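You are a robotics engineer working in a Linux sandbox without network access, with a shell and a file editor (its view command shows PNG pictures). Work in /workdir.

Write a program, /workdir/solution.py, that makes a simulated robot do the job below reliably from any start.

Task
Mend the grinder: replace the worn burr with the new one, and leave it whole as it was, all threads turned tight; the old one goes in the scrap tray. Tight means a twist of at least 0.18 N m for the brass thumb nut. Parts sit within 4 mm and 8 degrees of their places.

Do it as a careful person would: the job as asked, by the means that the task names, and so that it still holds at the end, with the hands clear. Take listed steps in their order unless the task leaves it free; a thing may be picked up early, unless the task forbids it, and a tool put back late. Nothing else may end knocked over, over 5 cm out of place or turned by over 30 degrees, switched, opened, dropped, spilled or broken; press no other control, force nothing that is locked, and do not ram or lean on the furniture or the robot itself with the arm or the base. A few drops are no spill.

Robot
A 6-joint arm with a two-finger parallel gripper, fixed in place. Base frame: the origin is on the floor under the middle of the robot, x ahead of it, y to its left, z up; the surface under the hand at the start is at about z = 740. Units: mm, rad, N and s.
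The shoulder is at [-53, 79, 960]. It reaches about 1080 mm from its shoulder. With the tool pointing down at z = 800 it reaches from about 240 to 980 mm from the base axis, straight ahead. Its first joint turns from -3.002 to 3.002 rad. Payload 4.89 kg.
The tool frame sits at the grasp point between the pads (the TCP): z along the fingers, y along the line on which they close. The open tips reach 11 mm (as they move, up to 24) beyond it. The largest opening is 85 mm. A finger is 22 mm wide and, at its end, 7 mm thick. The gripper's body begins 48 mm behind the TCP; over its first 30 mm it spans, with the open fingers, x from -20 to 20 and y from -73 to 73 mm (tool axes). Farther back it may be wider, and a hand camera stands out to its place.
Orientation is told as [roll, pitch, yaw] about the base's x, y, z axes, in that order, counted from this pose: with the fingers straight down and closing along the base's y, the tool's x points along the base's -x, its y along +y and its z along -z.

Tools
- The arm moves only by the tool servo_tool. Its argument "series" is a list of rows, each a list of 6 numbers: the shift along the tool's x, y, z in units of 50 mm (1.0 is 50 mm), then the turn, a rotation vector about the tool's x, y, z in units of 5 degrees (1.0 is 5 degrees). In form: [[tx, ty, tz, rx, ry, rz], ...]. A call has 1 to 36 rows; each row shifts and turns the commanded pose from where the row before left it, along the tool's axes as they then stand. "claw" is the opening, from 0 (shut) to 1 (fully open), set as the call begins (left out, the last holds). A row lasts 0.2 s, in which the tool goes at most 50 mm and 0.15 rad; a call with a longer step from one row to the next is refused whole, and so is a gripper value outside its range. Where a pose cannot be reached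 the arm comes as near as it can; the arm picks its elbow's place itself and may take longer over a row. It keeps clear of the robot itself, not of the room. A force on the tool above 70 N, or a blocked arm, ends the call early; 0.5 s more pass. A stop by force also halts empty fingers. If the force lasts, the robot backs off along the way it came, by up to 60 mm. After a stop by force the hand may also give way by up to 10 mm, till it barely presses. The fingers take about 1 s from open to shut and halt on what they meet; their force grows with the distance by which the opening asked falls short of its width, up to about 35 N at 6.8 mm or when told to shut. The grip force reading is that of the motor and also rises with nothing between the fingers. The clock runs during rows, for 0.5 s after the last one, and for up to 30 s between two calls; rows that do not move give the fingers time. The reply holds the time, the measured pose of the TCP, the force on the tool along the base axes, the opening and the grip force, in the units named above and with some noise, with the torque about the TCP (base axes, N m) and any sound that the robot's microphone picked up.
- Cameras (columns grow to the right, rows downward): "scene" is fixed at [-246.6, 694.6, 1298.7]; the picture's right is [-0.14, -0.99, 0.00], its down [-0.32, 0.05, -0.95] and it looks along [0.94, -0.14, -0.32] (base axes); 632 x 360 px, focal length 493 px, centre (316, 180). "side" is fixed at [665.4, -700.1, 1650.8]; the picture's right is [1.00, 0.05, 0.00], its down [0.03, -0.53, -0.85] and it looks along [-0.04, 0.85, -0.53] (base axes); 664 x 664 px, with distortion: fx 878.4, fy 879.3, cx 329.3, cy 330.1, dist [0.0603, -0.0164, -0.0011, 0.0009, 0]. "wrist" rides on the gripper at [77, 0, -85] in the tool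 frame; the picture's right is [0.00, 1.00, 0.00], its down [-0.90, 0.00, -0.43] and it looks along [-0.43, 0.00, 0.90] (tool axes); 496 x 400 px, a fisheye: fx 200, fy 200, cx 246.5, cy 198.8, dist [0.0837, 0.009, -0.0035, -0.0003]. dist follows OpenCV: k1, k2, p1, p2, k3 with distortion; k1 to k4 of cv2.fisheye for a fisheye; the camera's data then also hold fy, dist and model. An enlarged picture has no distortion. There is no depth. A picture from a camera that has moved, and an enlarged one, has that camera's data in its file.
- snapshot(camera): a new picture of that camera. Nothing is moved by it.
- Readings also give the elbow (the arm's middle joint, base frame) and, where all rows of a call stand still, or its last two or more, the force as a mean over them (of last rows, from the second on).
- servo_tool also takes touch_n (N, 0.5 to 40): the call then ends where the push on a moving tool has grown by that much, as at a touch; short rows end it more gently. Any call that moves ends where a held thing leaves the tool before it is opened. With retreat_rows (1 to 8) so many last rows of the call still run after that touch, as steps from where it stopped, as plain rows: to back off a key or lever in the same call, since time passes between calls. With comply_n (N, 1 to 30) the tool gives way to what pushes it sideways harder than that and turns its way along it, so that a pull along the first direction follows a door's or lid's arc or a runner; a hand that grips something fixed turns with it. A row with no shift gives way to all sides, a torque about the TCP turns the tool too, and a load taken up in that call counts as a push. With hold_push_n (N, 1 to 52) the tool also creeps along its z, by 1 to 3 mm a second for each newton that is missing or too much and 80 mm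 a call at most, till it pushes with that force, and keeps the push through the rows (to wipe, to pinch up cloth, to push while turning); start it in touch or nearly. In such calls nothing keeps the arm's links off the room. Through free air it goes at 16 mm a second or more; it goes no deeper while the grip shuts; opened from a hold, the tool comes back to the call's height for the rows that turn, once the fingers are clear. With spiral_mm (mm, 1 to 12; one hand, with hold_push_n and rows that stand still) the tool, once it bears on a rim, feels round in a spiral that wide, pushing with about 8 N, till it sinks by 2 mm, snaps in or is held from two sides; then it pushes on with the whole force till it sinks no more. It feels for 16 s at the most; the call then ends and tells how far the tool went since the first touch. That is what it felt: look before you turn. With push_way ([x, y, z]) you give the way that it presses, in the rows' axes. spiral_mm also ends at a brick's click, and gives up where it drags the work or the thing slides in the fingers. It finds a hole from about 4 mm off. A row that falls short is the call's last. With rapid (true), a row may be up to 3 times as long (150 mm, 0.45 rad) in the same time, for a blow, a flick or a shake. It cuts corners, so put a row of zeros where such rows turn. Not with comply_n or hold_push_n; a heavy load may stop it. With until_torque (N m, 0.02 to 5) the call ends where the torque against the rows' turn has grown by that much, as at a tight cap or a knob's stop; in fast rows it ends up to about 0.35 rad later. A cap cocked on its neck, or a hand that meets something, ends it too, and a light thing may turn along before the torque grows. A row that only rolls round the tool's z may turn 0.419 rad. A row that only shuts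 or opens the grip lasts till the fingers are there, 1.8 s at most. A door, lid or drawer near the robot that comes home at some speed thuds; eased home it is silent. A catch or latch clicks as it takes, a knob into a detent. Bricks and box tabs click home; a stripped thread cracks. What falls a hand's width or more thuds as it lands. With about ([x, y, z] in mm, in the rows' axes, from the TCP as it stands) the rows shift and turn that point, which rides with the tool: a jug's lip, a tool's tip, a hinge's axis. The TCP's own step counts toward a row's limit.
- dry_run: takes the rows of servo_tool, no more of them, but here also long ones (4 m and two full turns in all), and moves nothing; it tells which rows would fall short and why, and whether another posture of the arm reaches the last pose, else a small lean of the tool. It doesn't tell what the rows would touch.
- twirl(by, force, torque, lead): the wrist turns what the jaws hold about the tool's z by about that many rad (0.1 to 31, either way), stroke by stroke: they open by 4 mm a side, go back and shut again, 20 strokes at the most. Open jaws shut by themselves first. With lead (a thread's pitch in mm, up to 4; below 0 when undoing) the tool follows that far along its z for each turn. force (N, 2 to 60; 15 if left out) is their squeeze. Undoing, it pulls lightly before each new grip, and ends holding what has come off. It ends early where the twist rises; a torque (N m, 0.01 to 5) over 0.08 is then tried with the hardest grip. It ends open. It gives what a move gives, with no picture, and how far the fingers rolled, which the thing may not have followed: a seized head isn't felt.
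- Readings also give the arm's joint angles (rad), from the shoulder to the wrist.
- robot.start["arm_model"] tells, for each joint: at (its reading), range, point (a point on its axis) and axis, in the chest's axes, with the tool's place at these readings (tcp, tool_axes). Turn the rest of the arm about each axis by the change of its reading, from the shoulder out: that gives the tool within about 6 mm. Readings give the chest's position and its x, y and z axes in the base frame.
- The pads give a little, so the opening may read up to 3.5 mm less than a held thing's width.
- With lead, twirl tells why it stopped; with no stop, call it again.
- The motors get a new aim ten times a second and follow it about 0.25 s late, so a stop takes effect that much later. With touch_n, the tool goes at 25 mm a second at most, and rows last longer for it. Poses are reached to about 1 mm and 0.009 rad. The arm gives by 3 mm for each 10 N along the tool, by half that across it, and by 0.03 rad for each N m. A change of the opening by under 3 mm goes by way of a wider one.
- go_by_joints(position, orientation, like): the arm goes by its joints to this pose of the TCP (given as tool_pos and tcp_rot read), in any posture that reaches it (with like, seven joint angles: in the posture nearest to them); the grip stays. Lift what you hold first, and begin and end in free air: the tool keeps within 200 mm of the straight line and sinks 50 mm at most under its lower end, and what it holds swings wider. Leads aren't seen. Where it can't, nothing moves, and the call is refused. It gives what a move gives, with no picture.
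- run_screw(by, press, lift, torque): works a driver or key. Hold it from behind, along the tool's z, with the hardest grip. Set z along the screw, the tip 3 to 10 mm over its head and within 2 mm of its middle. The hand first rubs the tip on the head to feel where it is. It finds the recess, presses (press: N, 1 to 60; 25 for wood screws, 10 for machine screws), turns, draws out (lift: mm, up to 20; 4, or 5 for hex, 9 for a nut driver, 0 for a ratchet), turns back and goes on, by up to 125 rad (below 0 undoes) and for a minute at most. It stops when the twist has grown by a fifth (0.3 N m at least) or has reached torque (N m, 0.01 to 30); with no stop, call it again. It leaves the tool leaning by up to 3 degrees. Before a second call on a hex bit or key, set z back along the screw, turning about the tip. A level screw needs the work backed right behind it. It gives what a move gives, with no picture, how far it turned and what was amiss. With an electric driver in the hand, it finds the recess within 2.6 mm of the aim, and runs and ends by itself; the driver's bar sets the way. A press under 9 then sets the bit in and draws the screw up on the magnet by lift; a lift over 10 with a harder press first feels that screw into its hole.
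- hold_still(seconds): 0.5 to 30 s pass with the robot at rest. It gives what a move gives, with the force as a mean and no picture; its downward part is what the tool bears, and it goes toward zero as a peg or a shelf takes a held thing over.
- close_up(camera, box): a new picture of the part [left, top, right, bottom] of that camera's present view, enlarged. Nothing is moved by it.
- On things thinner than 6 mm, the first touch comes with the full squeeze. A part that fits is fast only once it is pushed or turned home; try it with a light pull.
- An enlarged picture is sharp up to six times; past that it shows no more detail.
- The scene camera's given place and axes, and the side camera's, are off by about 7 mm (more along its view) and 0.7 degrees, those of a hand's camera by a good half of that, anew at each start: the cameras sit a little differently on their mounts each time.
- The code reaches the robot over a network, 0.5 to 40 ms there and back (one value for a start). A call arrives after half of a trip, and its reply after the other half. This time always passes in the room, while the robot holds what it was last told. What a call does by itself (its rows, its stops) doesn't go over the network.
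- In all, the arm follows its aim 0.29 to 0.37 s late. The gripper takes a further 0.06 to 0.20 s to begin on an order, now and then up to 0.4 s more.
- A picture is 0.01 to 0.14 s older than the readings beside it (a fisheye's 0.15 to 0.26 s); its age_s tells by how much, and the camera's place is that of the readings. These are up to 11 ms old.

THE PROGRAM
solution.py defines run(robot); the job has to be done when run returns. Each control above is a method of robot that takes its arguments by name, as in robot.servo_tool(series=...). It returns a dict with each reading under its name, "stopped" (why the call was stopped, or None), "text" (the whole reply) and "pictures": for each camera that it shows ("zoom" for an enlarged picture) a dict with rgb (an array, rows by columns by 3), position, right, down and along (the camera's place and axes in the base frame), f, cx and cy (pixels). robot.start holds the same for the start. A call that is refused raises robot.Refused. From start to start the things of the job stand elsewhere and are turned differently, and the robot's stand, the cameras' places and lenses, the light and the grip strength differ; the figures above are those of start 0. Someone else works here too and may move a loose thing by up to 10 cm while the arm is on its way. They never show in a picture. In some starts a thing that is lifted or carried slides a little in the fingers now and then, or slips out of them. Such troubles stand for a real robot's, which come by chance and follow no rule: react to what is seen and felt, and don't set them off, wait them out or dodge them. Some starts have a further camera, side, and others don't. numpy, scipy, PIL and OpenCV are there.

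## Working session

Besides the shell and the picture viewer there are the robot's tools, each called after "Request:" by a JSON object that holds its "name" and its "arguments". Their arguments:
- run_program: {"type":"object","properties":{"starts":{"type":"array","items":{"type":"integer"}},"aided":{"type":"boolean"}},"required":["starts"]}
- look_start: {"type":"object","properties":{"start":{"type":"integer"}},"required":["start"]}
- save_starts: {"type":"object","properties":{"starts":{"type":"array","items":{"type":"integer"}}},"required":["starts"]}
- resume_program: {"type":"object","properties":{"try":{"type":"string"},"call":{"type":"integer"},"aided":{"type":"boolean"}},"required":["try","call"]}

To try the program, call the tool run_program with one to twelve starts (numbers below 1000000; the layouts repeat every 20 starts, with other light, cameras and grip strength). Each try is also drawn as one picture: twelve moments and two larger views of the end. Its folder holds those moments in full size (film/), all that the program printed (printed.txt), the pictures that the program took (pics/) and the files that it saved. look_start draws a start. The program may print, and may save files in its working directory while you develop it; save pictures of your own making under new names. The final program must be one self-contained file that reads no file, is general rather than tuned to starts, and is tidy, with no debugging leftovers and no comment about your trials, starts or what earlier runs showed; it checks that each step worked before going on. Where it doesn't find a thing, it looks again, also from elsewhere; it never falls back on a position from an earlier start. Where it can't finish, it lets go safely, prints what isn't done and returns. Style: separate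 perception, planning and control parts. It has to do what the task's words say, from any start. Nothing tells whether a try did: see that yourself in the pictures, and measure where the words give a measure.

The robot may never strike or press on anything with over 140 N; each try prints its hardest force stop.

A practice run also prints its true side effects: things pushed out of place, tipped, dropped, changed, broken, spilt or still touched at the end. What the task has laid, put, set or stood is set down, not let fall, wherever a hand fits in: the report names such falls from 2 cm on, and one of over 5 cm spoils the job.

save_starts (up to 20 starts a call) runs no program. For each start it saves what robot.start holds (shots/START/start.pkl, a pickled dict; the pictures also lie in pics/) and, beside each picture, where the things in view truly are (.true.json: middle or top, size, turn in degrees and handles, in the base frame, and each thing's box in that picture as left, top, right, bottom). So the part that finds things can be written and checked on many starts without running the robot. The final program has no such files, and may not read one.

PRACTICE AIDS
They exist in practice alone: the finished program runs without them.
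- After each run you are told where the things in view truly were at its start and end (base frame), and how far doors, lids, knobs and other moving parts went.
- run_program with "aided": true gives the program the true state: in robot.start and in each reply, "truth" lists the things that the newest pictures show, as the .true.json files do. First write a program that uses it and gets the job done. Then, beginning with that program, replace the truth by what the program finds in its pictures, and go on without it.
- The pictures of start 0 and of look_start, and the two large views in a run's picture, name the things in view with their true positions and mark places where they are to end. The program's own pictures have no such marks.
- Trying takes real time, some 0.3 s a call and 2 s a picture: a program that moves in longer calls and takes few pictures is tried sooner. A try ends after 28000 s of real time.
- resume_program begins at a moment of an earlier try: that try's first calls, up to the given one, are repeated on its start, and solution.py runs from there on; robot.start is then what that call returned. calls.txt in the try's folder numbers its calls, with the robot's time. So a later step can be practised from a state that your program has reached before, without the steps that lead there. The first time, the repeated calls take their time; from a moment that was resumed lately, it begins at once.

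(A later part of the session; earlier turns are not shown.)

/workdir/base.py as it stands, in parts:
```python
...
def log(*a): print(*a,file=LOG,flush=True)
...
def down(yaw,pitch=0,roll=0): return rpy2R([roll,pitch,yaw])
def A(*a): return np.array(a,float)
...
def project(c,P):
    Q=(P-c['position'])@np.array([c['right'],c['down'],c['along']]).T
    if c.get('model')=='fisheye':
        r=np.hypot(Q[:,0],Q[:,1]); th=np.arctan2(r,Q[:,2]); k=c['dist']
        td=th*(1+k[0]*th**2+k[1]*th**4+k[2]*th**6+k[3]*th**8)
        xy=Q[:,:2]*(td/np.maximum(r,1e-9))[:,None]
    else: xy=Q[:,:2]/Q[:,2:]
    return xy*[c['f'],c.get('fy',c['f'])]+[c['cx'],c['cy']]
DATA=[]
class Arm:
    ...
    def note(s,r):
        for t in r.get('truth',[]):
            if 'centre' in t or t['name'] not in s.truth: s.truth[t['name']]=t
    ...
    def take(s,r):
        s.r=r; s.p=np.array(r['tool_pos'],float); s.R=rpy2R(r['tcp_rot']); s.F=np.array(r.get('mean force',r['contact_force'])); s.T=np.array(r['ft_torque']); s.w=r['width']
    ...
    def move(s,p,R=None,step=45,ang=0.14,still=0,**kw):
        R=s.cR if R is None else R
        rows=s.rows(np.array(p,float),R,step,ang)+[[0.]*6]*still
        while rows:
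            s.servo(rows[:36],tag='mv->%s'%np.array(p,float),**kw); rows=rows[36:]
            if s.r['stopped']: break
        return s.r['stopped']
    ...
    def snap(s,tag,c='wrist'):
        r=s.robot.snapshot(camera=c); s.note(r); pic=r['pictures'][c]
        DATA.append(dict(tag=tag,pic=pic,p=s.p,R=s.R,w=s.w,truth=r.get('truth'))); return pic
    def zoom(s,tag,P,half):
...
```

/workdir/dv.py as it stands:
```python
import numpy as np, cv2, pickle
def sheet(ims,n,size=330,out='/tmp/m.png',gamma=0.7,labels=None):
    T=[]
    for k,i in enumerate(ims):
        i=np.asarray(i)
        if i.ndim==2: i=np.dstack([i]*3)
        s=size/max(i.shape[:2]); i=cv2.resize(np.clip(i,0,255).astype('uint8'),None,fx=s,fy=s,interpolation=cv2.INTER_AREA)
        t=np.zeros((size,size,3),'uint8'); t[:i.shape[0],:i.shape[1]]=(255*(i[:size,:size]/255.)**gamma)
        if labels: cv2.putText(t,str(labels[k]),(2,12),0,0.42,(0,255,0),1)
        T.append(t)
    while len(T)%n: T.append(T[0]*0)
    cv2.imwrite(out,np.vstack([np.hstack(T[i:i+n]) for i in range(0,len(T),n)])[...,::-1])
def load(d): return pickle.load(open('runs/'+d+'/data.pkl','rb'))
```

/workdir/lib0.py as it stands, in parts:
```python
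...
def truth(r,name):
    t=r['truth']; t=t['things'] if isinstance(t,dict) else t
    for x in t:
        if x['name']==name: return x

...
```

View /tmp/m.png

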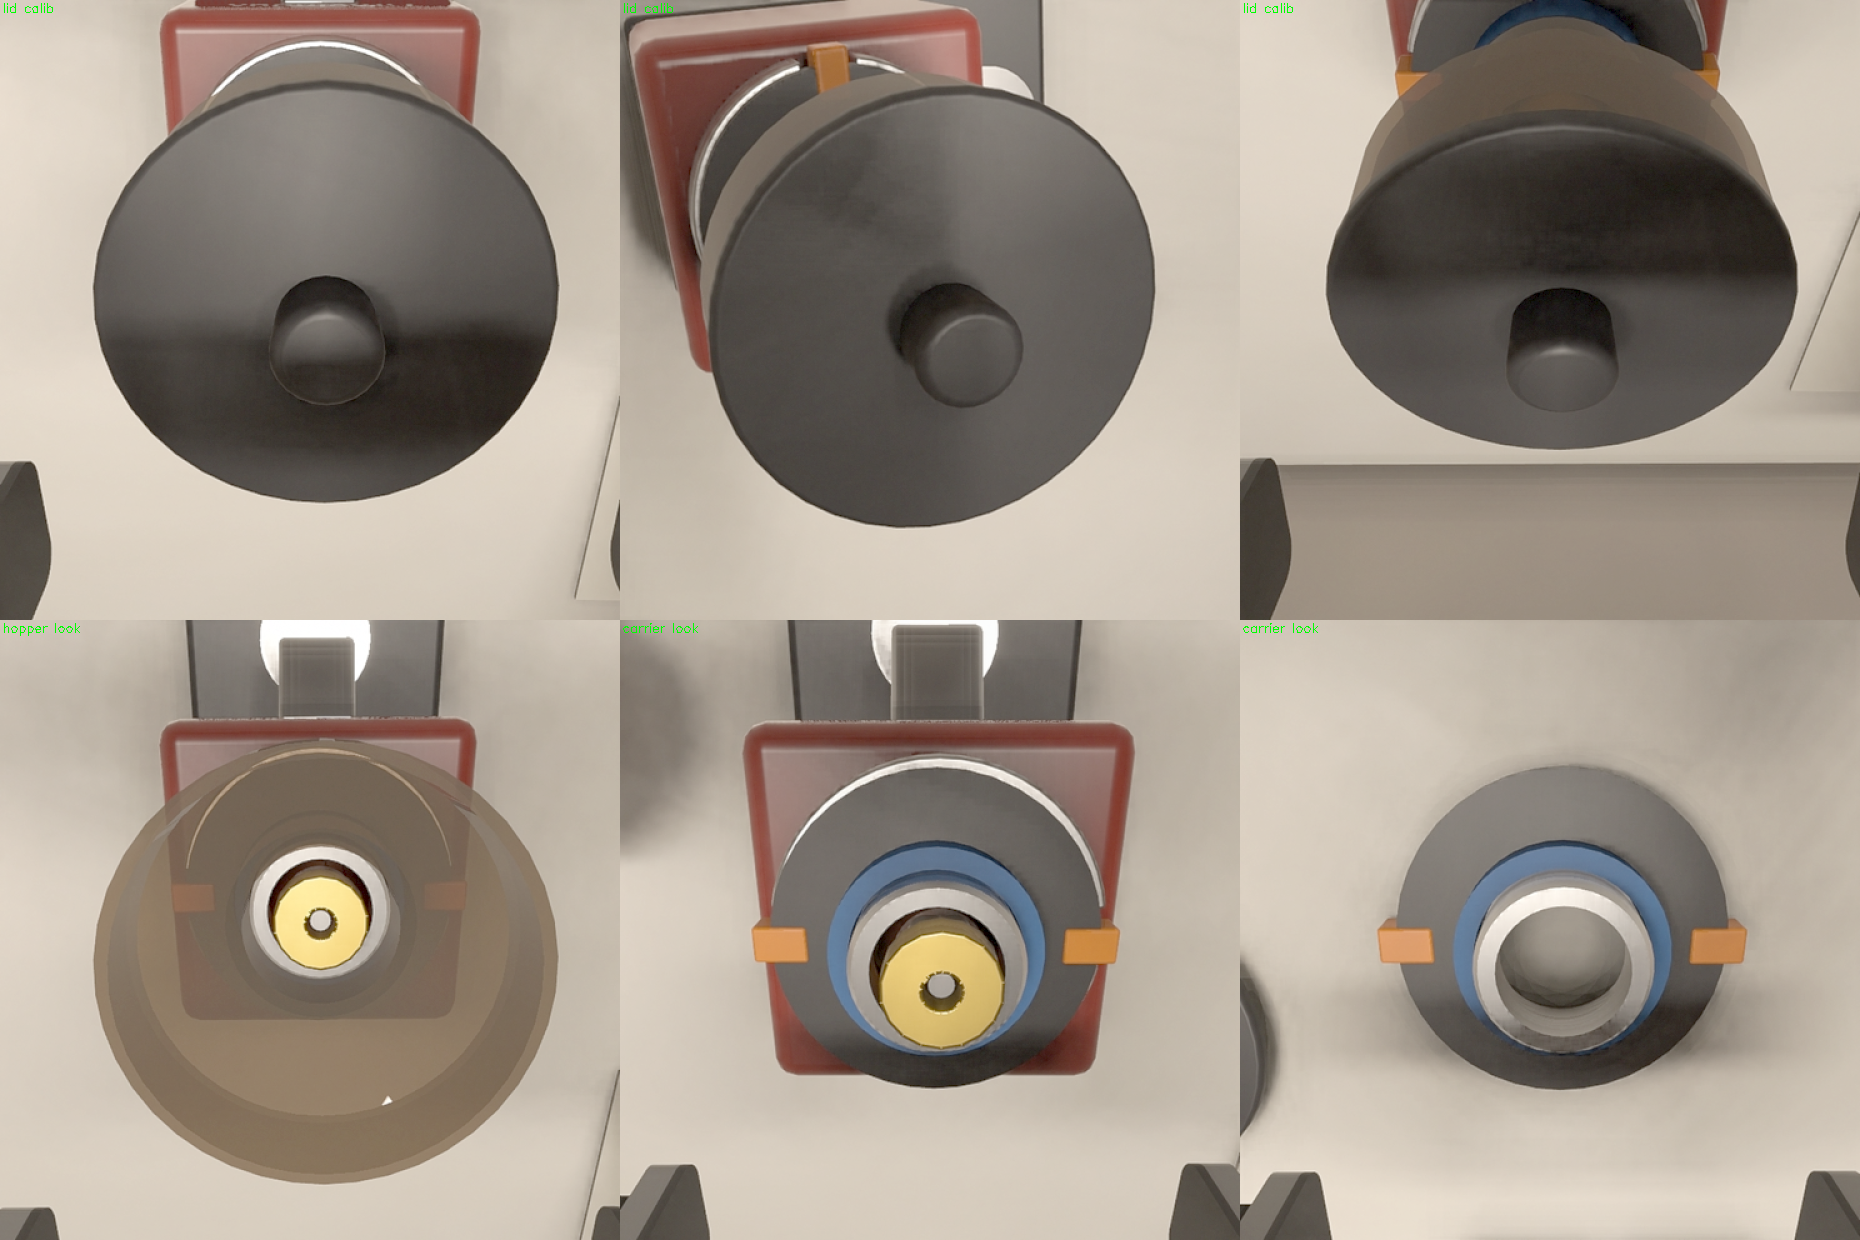

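```bash
mkdir -p /workdir/src && cd /workdir/src && cat > a_geometry.py <<'E'
from dataclasses import dataclass, field

import cv2
import numpy as np
from scipy import ndimage
from scipy.optimize import least_squares
from scipy.spatial.transform import Rotation

# =============================================================================
# Geometry (mm, rad, N)
# =============================================================================

EX, EY, UP = np.eye(3)
FLAT = EX + EY


def unit(v):
    return v / np.maximum(np.linalg.norm(v, axis=-1, keepdims=True), 1e-9)


def turn(vector):
    return Rotation.from_rotvec(vector).as_matrix()


def turn_between(a, b):
    """The rotation vector, in base axes, that takes the orientation a to b."""
    return Rotation.from_matrix(b @ a.T).as_rotvec()


def swing(a, b):
    """The shortest rotation that takes the direction a to b."""
    return Rotation.align_vectors([b], [a])[0].as_matrix()


def angle(a, b):
    return float(np.arccos(np.clip(unit(a) @ unit(b), -1, 1)))


def wrap(a, period=2 * np.pi):
    return (a + period / 2) % period - period / 2


def heading(yaw):
    return np.stack([np.cos(yaw), np.sin(yaw), np.zeros_like(yaw)], -1)


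def apart(a, b):
    """Horizontal distance."""
    return np.linalg.norm((a - b) * FLAT, axis=-1)


def at_height(p, z):
    return p * FLAT + z * UP


def grid(*axes):
    return np.stack(np.meshgrid(*axes, indexing='ij'), -1).reshape(-1, len(axes)).astype(float)


def span(reach, step):
    count = int(np.ceil(reach / step))
    return step * np.arange(-count, count + 1)


class Pose:
    """A rigid placement: origin p and axes R."""

    def __init__(self, p=(0, 0, 0), R=np.eye(3)):
        self.p, self.R = np.array(p, float), np.array(R, float)

    @staticmethod
    def level(p, yaw=0.0):
        return Pose(p, turn(UP * yaw))

    def __matmul__(self, other):
        return Pose(self.apply(other.p), self.R @ other.R)

    def apply(self, points):
        return np.asarray(points, float) @ self.R.T + self.p

    def local(self, points):
        return (points - self.p) @ self.R

    def inverse(self):
        return Pose(-self.R.T @ self.p, self.R.T)

    def shifted(self, by):
        return Pose(self.p + by, self.R)

    def turned(self, rotation, about):
        return Pose(about + rotation @ (self.p - about), rotation @ self.R)

    @property
    def axis(self):
        return self.R[:, 2]

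    @property
    def tilt(self):
        return angle(self.axis, UP)

    @property
    def yaw(self):
        return float(np.arctan2(self.R[1, 0], self.R[0, 0]))


E
cat > c_vision.py <<'E'
# =============================================================================
# Perception: pictures, and the fitting of shapes to their edges
# =============================================================================

class View:
    """A picture with its camera; mount is the camera's shift and turn from its nominal place."""

    def __init__(self, picture, mount=np.zeros(6)):
        self.rgb = np.asarray(picture['rgb'])
        self.size = np.array(self.rgb.shape[1::-1])
        axes = np.array([picture['right'], picture['down'], picture['along']], float).T
        self.nominal = Pose(picture['position'], Rotation.from_matrix(axes).as_matrix())
        self.focal = np.array([picture['f'], picture.get('fy', picture['f'])], float)
        self.middle = np.array([picture['cx'], picture['cy']], float)
        self.fisheye = picture.get('model') == 'fisheye'
        self.lens = picture.get('dist')
        self.remount(mount)
        self._tensors = {}

    def remount(self, mount):
        self.camera = self.nominal @ Pose(mount[:3], turn(mount[3:]))

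    def project(self, points):
        q = self.camera.local(points)
        if self.fisheye:
            off = np.maximum(np.hypot(q[..., 0], q[..., 1]), 1e-9)
            a = np.arctan2(off, q[..., 2])
            xy = q[..., :2] * (a * np.polyval([*self.lens[::-1], 1], a * a) / off)[..., None]
        else:
            xy = q[..., :2] / np.maximum(q[..., 2:], 1e-3)
            if self.lens is not None:
                r2 = np.minimum((xy ** 2).sum(-1, keepdims=True), 1)
                xy = xy * (1 + self.lens[0] * r2 + self.lens[1] * r2 ** 2)
        return xy * self.focal + self.middle

    def scale(self, point):
        """Pixels to a millimetre at that point."""
        return self.focal[0] / np.linalg.norm(point - self.camera.p)

    def shows(self, uv, margin=3):
        return ((uv >= margin) & (uv <= self.size - 1 - margin)).all(-1)

    def normals(self, points, tangents):
        uv = self.project(points)
        return uv, unit(self.project(points + 0.2 * tangents) - uv)[..., ::-1] * [1, -1]

    def tensor(self, blur):
        """Per pixel: the squared colour slope, its two directional parts, and the noise floor."""
        blur = max(1.0, round(2 * blur) / 2)
        if blur not in self._tensors:
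            tone = cv2.GaussianBlur(np.log(self.rgb.astype(np.float32) + 20), (0, 0), blur)
            gy, gx = np.gradient(tone, axis=(0, 1))
            xx, yy, xy = (gx * gx).mean(2), (gy * gy).mean(2), (gx * gy).mean(2)
            floor = max(4 * np.percentile(xx + yy, 25), (0.004 / blur) ** 2)
            self._tensors[blur] = np.dstack([xx + yy, xx - yy, 2 * xy]), floor
        return self._tensors[blur]

    def agreement(self, uv, normals, blur):
        """From -1 to 1 for each point: does an edge with that normal pass there?"""
        tensor, floor = self.tensor(blur)
        at = np.clip(np.rint(uv).astype(int), 0, self.size - 1)
        t = tensor[at[..., 1], at[..., 0]]
        nx, ny = normals[..., 0], normals[..., 1]
        along = t[..., 1] * (nx * nx - ny * ny) + t[..., 2] * 2 * nx * ny
        return along / (t[..., 0] + floor) * self.shows(uv)

    def nearest_edges(self, uv, normals, reach):
        """For each point, the offset along its normal to the likeliest edge, and a weight."""
        tensor, floor = self.tensor(1.0)
        steps = span(reach + 1, 0.5)
        probe = (uv[:, None] + steps[:, None] * normals[:, None]).astype(np.float32)
        t = cv2.remap(tensor, probe[..., 0], probe[..., 1], cv2.INTER_CUBIC)
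        nx, ny = normals[:, :1], normals[:, 1:]
        power = np.maximum(t[..., 1] * (nx * nx - ny * ny) + t[..., 2] * 2 * nx * ny, 0)
        slope = np.sqrt(power)
        left, mid, right = slope[:, :-2], slope[:, 1:-1], slope[:, 2:]
        clear = (power / (np.abs(t[..., 0]) + floor))[:, 1:-1]
        merit = ((mid > left) & (mid >= right) & (clear > 0.4)) * np.sqrt(mid) \
            * np.exp(-0.5 * (steps[1:-1] / reach) ** 2)
        best = np.arange(len(uv)), merit.argmax(1)
        bend = np.minimum(left[best] - 2 * mid[best] + right[best], -1e-9)
        offset = steps[1:-1][best[1]] + 0.25 * np.clip((left[best] - right[best]) / bend, -1, 1)
        return offset, np.minimum(clear[best], 1) * (merit[best] > 0) * self.shows(uv)


class Shape:
    """The edges of a thing: those of a turned profile [(r, z), ...] and further straight ones.

    The profile runs counter-clockwise. rims lists its corners that show as edges;
    lobes gives for some of them the height of six waves round the rim.
    """

    CELL = 0.25

    def __init__(self, profile=(), rims=(), lobes=None, lines=(), spacing=3.0, opaque=True):
        self.profile = np.array(profile, float).reshape(-1, 2)
        self.spacing, self.opaque = spacing, opaque
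        curves = [self._rim(*self.profile[i], (lobes or {}).get(i, 0)) for i in rims]
        curves += [self._line(np.array(a, float), np.array(b, float))
                   for line in lines for a, b in zip(line, line[1:])]
        self.points, self.tangents = map(np.vstack, zip(*curves))
        if len(self.profile):
            cells = np.rint(self.profile / self.CELL).astype(np.int32)
            self._low = cells[:, 1].min() - 2
            solid = np.zeros((cells[:, 1].max() - self._low + 3, cells[:, 0].max() + 3), np.uint8)
            cv2.fillPoly(solid, [cells - [0, self._low]], 1)
            self._solid = cv2.erode(solid, np.ones((3, 3), np.uint8)) > 0

    def _rim(self, r, z, wave):
        a = np.linspace(0, 2 * np.pi, max(24, int(2 * np.pi * r / self.spacing)), endpoint=False)
        ring = [heading(b) * (r + wave * np.cos(6 * b))[:, None] + z * UP for b in (a, a + 1e-3)]
        return ring[0], unit(ring[1] - ring[0])

    def _line(self, a, b):
        count = max(1, int(np.linalg.norm(b - a) / self.spacing))
        return a + np.outer((np.arange(count) + 0.5) / count, b - a), np.tile(unit(b - a), (count, 1))

    def _silhouette(self, eye):
        bearing, reach = np.arctan2(eye[1], eye[0]), np.hypot(eye[0], eye[1])
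        for (r0, z0), (r1, z1) in zip(self.profile, self.profile[1:]):
            if z1 - z0 > 1 and reach > 0:
                cosine = (r0 + (r0 - r1) * (z0 - eye[2]) / (z1 - z0)) / reach
                for side in (-1, 1) if abs(cosine) < 1 else ():
                    way = heading(bearing + side * np.arccos(cosine))
                    yield self._line(way * r0 + z0 * UP, way * r1 + z1 * UP)

    def hides(self, points, eye):
        """Which points lie behind the turned body, seen from the eye."""
        if not (self.opaque and len(self.profile)):
            return np.zeros(len(points), bool)
        depths = np.geomspace(0.6, 2.5 * np.abs(self.profile).max(), 70)
        way = points[:, None] + unit(eye - points)[:, None] * depths[:, None]
        row = np.rint(way[..., 2] / self.CELL).astype(int) - self._low
        column = np.rint(np.hypot(way[..., 0], way[..., 1]) / self.CELL).astype(int)
        rows, columns = self._solid.shape
        return self._solid[np.clip(row, 0, rows - 1), np.minimum(column, columns - 1)].any(1)

    def edges(self, pose, view):
        """Points and tangents, in the shape's frame, of the edges that the view can see."""
        eye = pose.local(view.camera.p)
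        points, tangents = map(np.vstack, zip((self.points, self.tangents), *self._silhouette(eye)))
        seen = ~self.hides(points, eye) & ~view.masked(pose.apply(points))
        return points[seen], tangents[seen]


def support(shape, pose, views):
    """The share of a shape's edges that the pictures bear out."""
    marks = []
    for view in views:
        points, tangents = shape.edges(pose, view)
        uv, normals = view.normals(pose.apply(points), tangents @ pose.R.T)
        offset, weight = view.nearest_edges(uv, normals, 2.5)
        slack = max(1.2, 0.35 * view.scale(pose.p))
        marks.append((weight * (np.abs(offset) < slack))[view.shows(uv)])
    marks = np.concatenate(marks)
    return marks.sum() / max(len(marks), 30)


def scan(shape, poses, views, shifts, step):
    """Tries each pose at each shift; returns (agreement, pose) for each, the best first."""
    results = []
    for pose in poses:
        total, count = np.zeros(len(shifts)), 0
        for view in views:
            points, tangents = shape.edges(pose, view)
            every = max(1, len(points) // 90)
            points, tangents = pose.apply(points[::every]), tangents[::every] @ pose.R.T
            normals = view.normals(points, tangents)[1]
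            uv = view.project(points + shifts[:, None])
            total += view.agreement(uv, normals, 0.5 * step * view.scale(pose.p)).sum(1)
            count += len(points)
        results.append((total.max() / max(count, 30), pose.shifted(shifts[total.argmax()])))
    return sorted(results, key=lambda result: -result[0])


def match_edges(shape, pose, views, reach):
    """Pairs model points with picture edges up to reach (mm) away; gives a misfit function."""
    pairs = []
    for view in views:
        points, tangents = shape.edges(pose, view)
        uv, normals = view.normals(pose.apply(points), tangents @ pose.R.T)
        scale = view.scale(pose.p)
        offset, weight = view.nearest_edges(uv, normals, max(1.5, reach * scale))
        pairs.append((view, points, uv + offset[:, None] * normals,
                      normals * (weight / max(1.0, 0.3 * reach * scale))[:, None]))
    return lambda trial: np.concatenate(
        [((view.project(trial.apply(points)) - goal) * normals).sum(1)
         for view, points, goal, normals in pairs])


def solve(misfit, count):
    """Robust least squares over count unknowns that are each expected to lie within about 1."""
    def terms(x):
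        m = misfit(x)
        return np.concatenate([np.sign(m) * np.sqrt(np.log1p(m * m)), x])
    return least_squares(terms, np.zeros(count), max_nfev=15).x


def refine(shape, pose, views, freedom, reach=2.0):
    """Settles a pose on the edges; each row of freedom is a likely shift and turn, in base axes."""
    def moved(start, x):
        twist = x @ freedom
        return Pose(start.p + twist[:3], turn(twist[3:]) @ start.R)

    for share in (1, 0.6, 0.35, 0.2):
        misfit = match_edges(shape, pose, views, reach * share)
        pose = moved(pose, solve(lambda x: misfit(moved(pose, x)), len(freedom)))
    return pose


def freedom(shifts=(), turns=()):
    return np.array([[*s, 0, 0, 0] for s in shifts] + [[0, 0, 0, *t] for t in turns], float)


E
cat > /workdir/pt.py <<'E'
import pickle,sys,time
for f in ('a_geometry','b_models','c_vision'):
    pass
exec(open('/workdir/src/a_geometry.py').read()); exec(open('/workdir/src/c_vision.py').read())
View.masked=lambda s,P: np.zeros(len(P),bool)
from dv import *
np.set_printoptions(precision=2,suppress=True,linewidth=200)
def draw(view,shape,pose,col=(0,255,0),im=None):
    im=view.rgb.copy() if im is None else im
    p,t=shape.edges(pose,view)
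    for u in view.project(pose.apply(p)):
        if np.abs(u).max()<5000: cv2.circle(im,tuple(np.rint(u*16).astype(int)),16,col,-1,cv2.LINE_AA,4)
    return im
def tr(d,n): return [t for t in d['truth'] if t['name']==n][0]
E
cd /workdir && cat > t1.py <<'E'
from pt import *
LID=Shape([(0,0),(46,0),(46,7),(51,7),(51,9),(50,10),(11.5,12),(11.5,28),(0,28)],rims=[3,4])
def calibrate(views,pose,shape):
    mount=np.zeros(6); S=np.array([3,3,3,.006,.006,.006])
    for reach in (6,4,2,1,.6,.4):
        misfit=match_edges(shape,pose,views,reach)
        def f(x):
            for v in views: v.remount(x[:6]*S)
            return misfit(pose.shifted(x[6:]*[20,20,2]))
        x0=np.r_[mount/S,0,0,0]
        def terms(x):
            m=f(x); return np.r_[np.sign(m)*np.sqrt(np.log1p(m*m)),x]
        r=least_squares(terms,x0,max_nfev=20); x=r.x
        m=f(x); mount=x[:6]*S; pose=pose.shifted(x[6:]*[20,20,2])
    return mount,pose,m,np.sqrt(np.diag(np.linalg.inv(r.jac.T@r.jac)))*np.r_[S*[1,1,1,57,57,57],20,20,2]
if __name__=='__main__':
  ims=[];M={}
  for s in (1,2,4,9,15,16):
    D=load('013_start%d'%s); V=[View(d['pic']) for d in D if d['tag']=='lid calib']
    t=tr(D[0],'grinder lid'); pose=Pose(t['centre'][:2]+[958])
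    t0=time.time(); mount,p,m,sd=calibrate(V,pose,LID); M[s]=(mount,p.p)
    print(s,mount[:3],np.degrees(mount[3:]),p.p-pose.p,'rms',np.median(np.abs(m[m!=0])).round(2),[round(support(LID,p,[v]),2) for v in V],round(time.time()-t0,1)); 
    if s==4: ims=[draw(v,LID,p) for v in V]
  print(sd); pickle.dump(M,open('/tmp/mounts.pkl','wb'))
  sheet(ims[:6],3,size=600)
E
python3 t1.py
```

```text
1 [-2.39  5.84  0.27] [-0.1  -0.59  0.15] [-0.33  0.19  0.46] rms 0.45 [np.float64(0.59), np.float64(0.96), np.float64(0.96), np.float64(0.88), np.float64(0.97), np.float64(0.95), np.float64(0.97)] 1.1
2 [ 4.44  0.64 -2.35] [ 0.06  0.05 -0.1 ] [0.18 0.87 0.48] rms 0.45 [np.float64(0.94), np.float64(0.97), np.float64(0.8), np.float64(0.73), np.float64(0.94), np.float64(0.72), np.float64(0.87)] 0.8
4 [-2.75 -1.95  3.46] [ 0.12 -0.16  0.11] [ 0.18 -1.1   0.57] rms 0.49 [np.float64(0.89), np.float64(0.57), np.float64(0.92), np.float64(0.78), np.float64(0.97), np.float64(0.99), np.float64(0.97)] 1.0
9 [-2.93  1.3   3.68] [ 0.25  0.11 -0.12] [0.28 0.98 1.63] rms 0.39 [np.float64(0.95), np.float64(0.98), np.float64(0.89), np.float64(0.49), np.float64(0.98), np.float64(0.96), np.float64(0.97)] 1.0
15 [ 0.02 -3.86 -0.81] [-0.09 -0.19  0.4 ] [-0.63  0.88  0.54] rms 0.42 [np.float64(0.95), np.float64(0.97), np.float64(0.87), np.float64(0.29), np.float64(0.94), np.float64(0.96), np.float64(0.97)] 1.0
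16 [-1.69  2.75 -3.97] [-0.07 -0.09  0.12] [ 0.27 -0.02  1.8 ] rms 0.49 [np.float64(0.94), np.float64(0.96), np.float64(0.59), np.float64(0.63), np.float64(0.34), np.float64(0.9), np.float64(0.95)] 1.1
[0.14 0.15 0.12 0.03 0.04 0.06 0.02 0.02 0.12]
```

View /tmp/m.png

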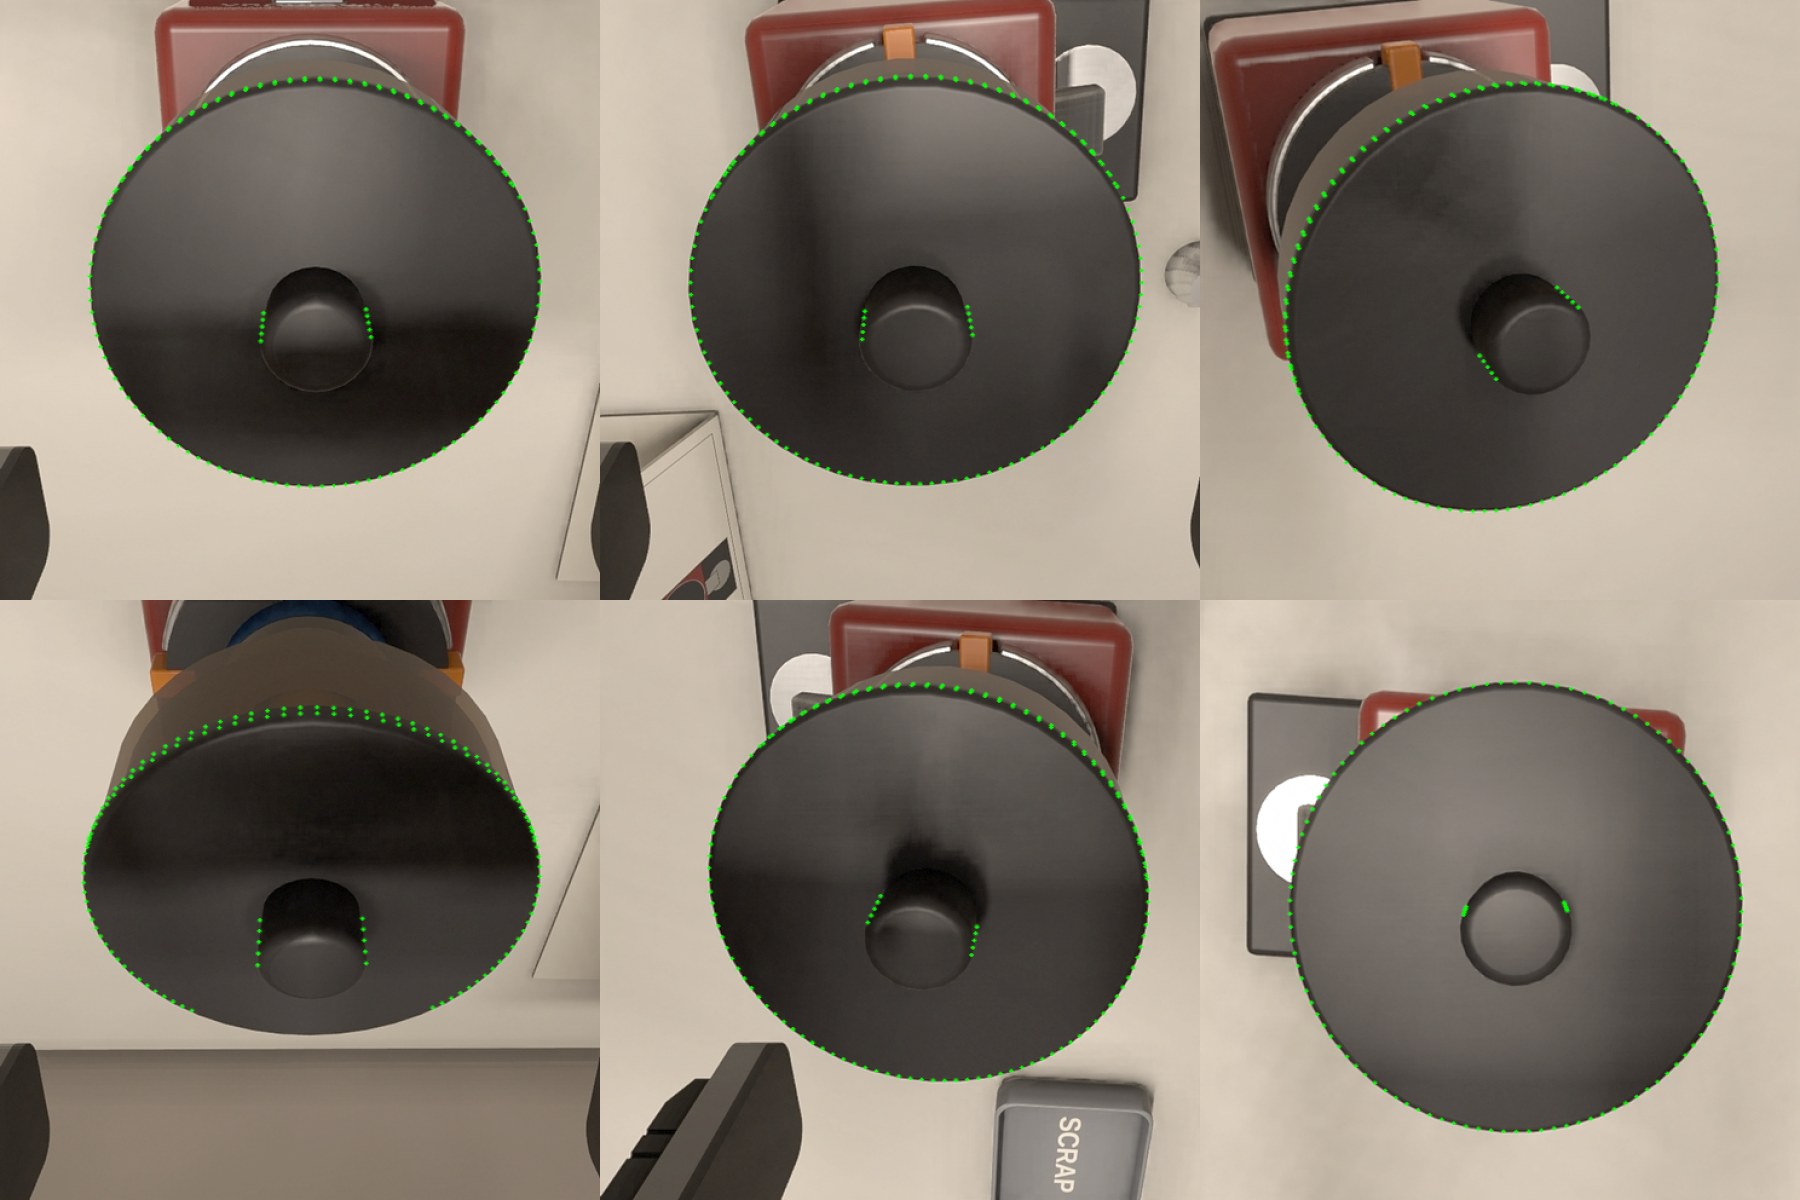

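```bash
cd /workdir && cat > t2.py <<'E'
from t1 import *
class Disc:
    def __init__(s,r,zl,zh): s.r,s.zl,s.zh=r,zl,zh
    def edges(s,pose,view):
        a=np.linspace(0,2*np.pi,120,endpoint=False); h=heading(a); e=pose.local(view.camera.p)
        face=unit(e-h*s.r-UP*8); d=(face*h).sum(1)
        return h*s.r+np.where(d>0,s.zl,s.zh)[:,None]*UP, heading(a+np.pi/2)
DS={s:load('013_start%d'%s) for s in (1,2,4,9,15,16)}
VS={s:[View(d['pic']) for d in D if d['tag']=='lid calib'] for s,D in DS.items()}
for r,zl,zh in [(51,7,9),(50.8,7,9),(50.6,7,9),(50.3,7,9),(50.8,7,8),(50.8,7,10),(50.8,7,11)]:
    out=[]
    for s in DS:
        t=tr(DS[s][0],'grinder lid'); pose=Pose(t['centre'][:2]+[958])
        mount,p,m,sd=calibrate(VS[s],pose,Disc(r,zl,zh))
        out.append(np.r_[np.median(np.abs(m[m!=0])),p.p-pose.p])
    out=np.array(out); print(r,zl,zh,out[:,0],out[:,1:].mean(0),out[:,1:].std(0))
print(out)
for s in DS:
  for d in DS[s][2:5]:
    v=View(d['pic']); T=Pose(d['p'],d['R']).inverse()@v.nominal
    print(s,T.p,np.degrees(Rotation.from_matrix(T.R).as_euler('xyz')))
E
python3 t2.py
```

```text
51 7 9 [0.37 0.42 0.43 0.29 0.31 0.38] [0.04 0.3  1.48] [0.36 0.72 0.41]
50.8 7 9 [0.38 0.39 0.43 0.25 0.36 0.38] [0.03 0.31 1.29] [0.36 0.72 0.52]
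50.6 7 9 [0.33 0.36 0.43 0.26 0.41 0.4 ] [0.03 0.33 1.18] [0.35 0.71 0.52]
50.3 7 9 [0.39 0.43 0.5  0.38 0.47 0.4 ] [0.05 0.35 0.99] [0.34 0.71 0.5 ]
50.8 7 8 [0.27 0.4  0.47 0.26 0.41 0.38] [0.05 0.32 2.18] [0.34 0.71 0.34]
50.8 7 10 [0.32 0.42 0.51 0.26 0.34 0.41] [0.02 0.31 0.29] [0.36 0.73 0.56]
50.8 7 11 [0.33 0.44 0.47 0.32 0.38 0.42] [ 0.02  0.31 -0.68] [0.35 0.72 0.2 ]
[[ 0.33 -0.28  0.2  -0.93]
 [ 0.44  0.24  0.86 -0.72]
 [ 0.47  0.19 -1.07 -0.58]
 [ 0.32  0.28  1.01 -0.29]
 [ 0.38 -0.62  0.88 -0.76]
 [ 0.42  0.33 -0.02 -0.79]]
1 [ 77.17   0.48 -84.25] [-25.43   0.04  90.05]
1 [ 76.9   -0.17 -84.35] [-25.55   0.05  90.02]
1 [ 76.7   -0.26 -84.34] [-25.49   0.05  90.05]
2 [ 76.7   0.8 -84.1] [-25.54   0.03  90.08]
2 [ 75.92   0.03 -84.35] [-25.43  -0.08  90.14]
2 [ 75.91  -0.32 -84.18] [-25.57  -0.    90.04]
4 [ 77.47  -0.88 -84.17] [-25.51   0.07  89.91]
4 [ 77.43   0.05 -84.35] [-25.51  -0.01  89.99]
4 [ 77.77   0.5  -83.93] [-25.53  -0.04  89.94]
9 [ 76.03  -0.03 -84.22] [-25.5   -0.04  90.01]
9 [ 76.31  -0.59 -84.33] [-25.45  -0.09  90.05]
9 [ 76.5   -0.28 -84.66] [-25.51  -0.08  90.04]
15 [ 76.75   0.61 -84.35] [-25.54  -0.07  89.85]
15 [ 75.79  -0.01 -84.3 ] [-25.34   0.05  89.92]
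15 [ 75.95  -0.13 -84.3 ] [-25.41  -0.04  89.94]
16 [ 76.58   0.73 -84.6 ] [-25.5   -0.1   89.95]
16 [ 76.2   -0.12 -84.5 ] [-25.4   -0.04  89.92]
16 [ 76.33  -0.11 -84.29] [-25.49   0.07  89.95]
```

```bash
cd /workdir && cat base.py - > solution.py <<'E'
def run(robot):
    try: job(robot)
    finally: pickle.dump(DATA,open('data.pkl','wb'))
def job(robot):
    a=Arm(robot)
    t=a.truth['ring carrier']; G=A(*t['centre'][:2],0); Y=np.arctan2(G[1],G[0]); er=A(np.cos(Y),np.sin(Y),0); et=np.cross(Z,er)
    def cu(tag,box,c='wrist'):
        r=robot.close_up(camera=c,box=box); a.note(r); a.take(r)
        DATA.append(dict(tag=tag,pic=r['pictures']['zoom'],p=a.p,R=a.R,w=a.w,truth=r.get('truth'),q=r['joint angles'],t=r['time_s']))
    for u,v in [(-40,0),(-120,230),(-120,-230)]:
        a.move(G+er*u+et*v+1150*Z,down(Y),still=2); a.snap('overview')
        for b in [(40,10,270,240),(226,10,456,240),(60,150,270,360),(226,150,436,360)]: cu('survey',list(b))
    a.move(G+1040*Z,down(Y))
    for i in range(6):
        cu('settle',[180,150,330,300]); a.take(robot.hold_still(seconds=0.5))
    for dy,pi,ro,h,off in [(0,0,0,1040,0),(1.5,0,0,1040,0),(1.5,0,0.3,1080,0),(0,-0.35,0,1040,0),(-1.5,0,0,1040,30),(-1.5,0.2,0,1100,0),(0,0,0,1120,40),(2.6,0,0,1040,0),(-2.4,0,0,1040,0),(0,0,0,1020,0)]:
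        R=down(Y+dy,pi,ro)
        if dy==-2.4: a.move(a.cp,down(Y))
        a.move(G+968*Z-R[:,2]*(h-968)+R[:,1]*off,R,still=4); a.zoom('lid calib',G+968*Z,65)
    sc=robot.start['pictures']['scene']; d=sc['along']; y0=np.arctan2(d[1],d[0])
    for yaw,w in [(y0,85),(y0,25),(y0+np.pi/2*np.sign(Y-y0),25)]:
        P=G-er*170+900*Z-et*0; a.move(a.cp*[1,1,0]+1100*Z,down(Y)); a.move(P+200*Z,down(Y+(yaw-Y+np.pi/2)%np.pi-np.pi/2),claw=w/85); a.move(P,still=3)
        u=project(sc,(P+90*Z)[None])[0]; cu('hand',[int(u[0]-75),max(0,int(u[1]-75)),int(u[0]+75),int(u[1]+75)],'scene')
    a.move(a.cp+200*Z)
    DATA.append(dict(tag='truth',truth=list(a.truth.values()),model=robot.start['arm_model']))
    print(robot.dry_run(series=[[0,0,1,0,0,0],[-30,0,0,0,0,0]]))
E
```

```text
(no output)
```

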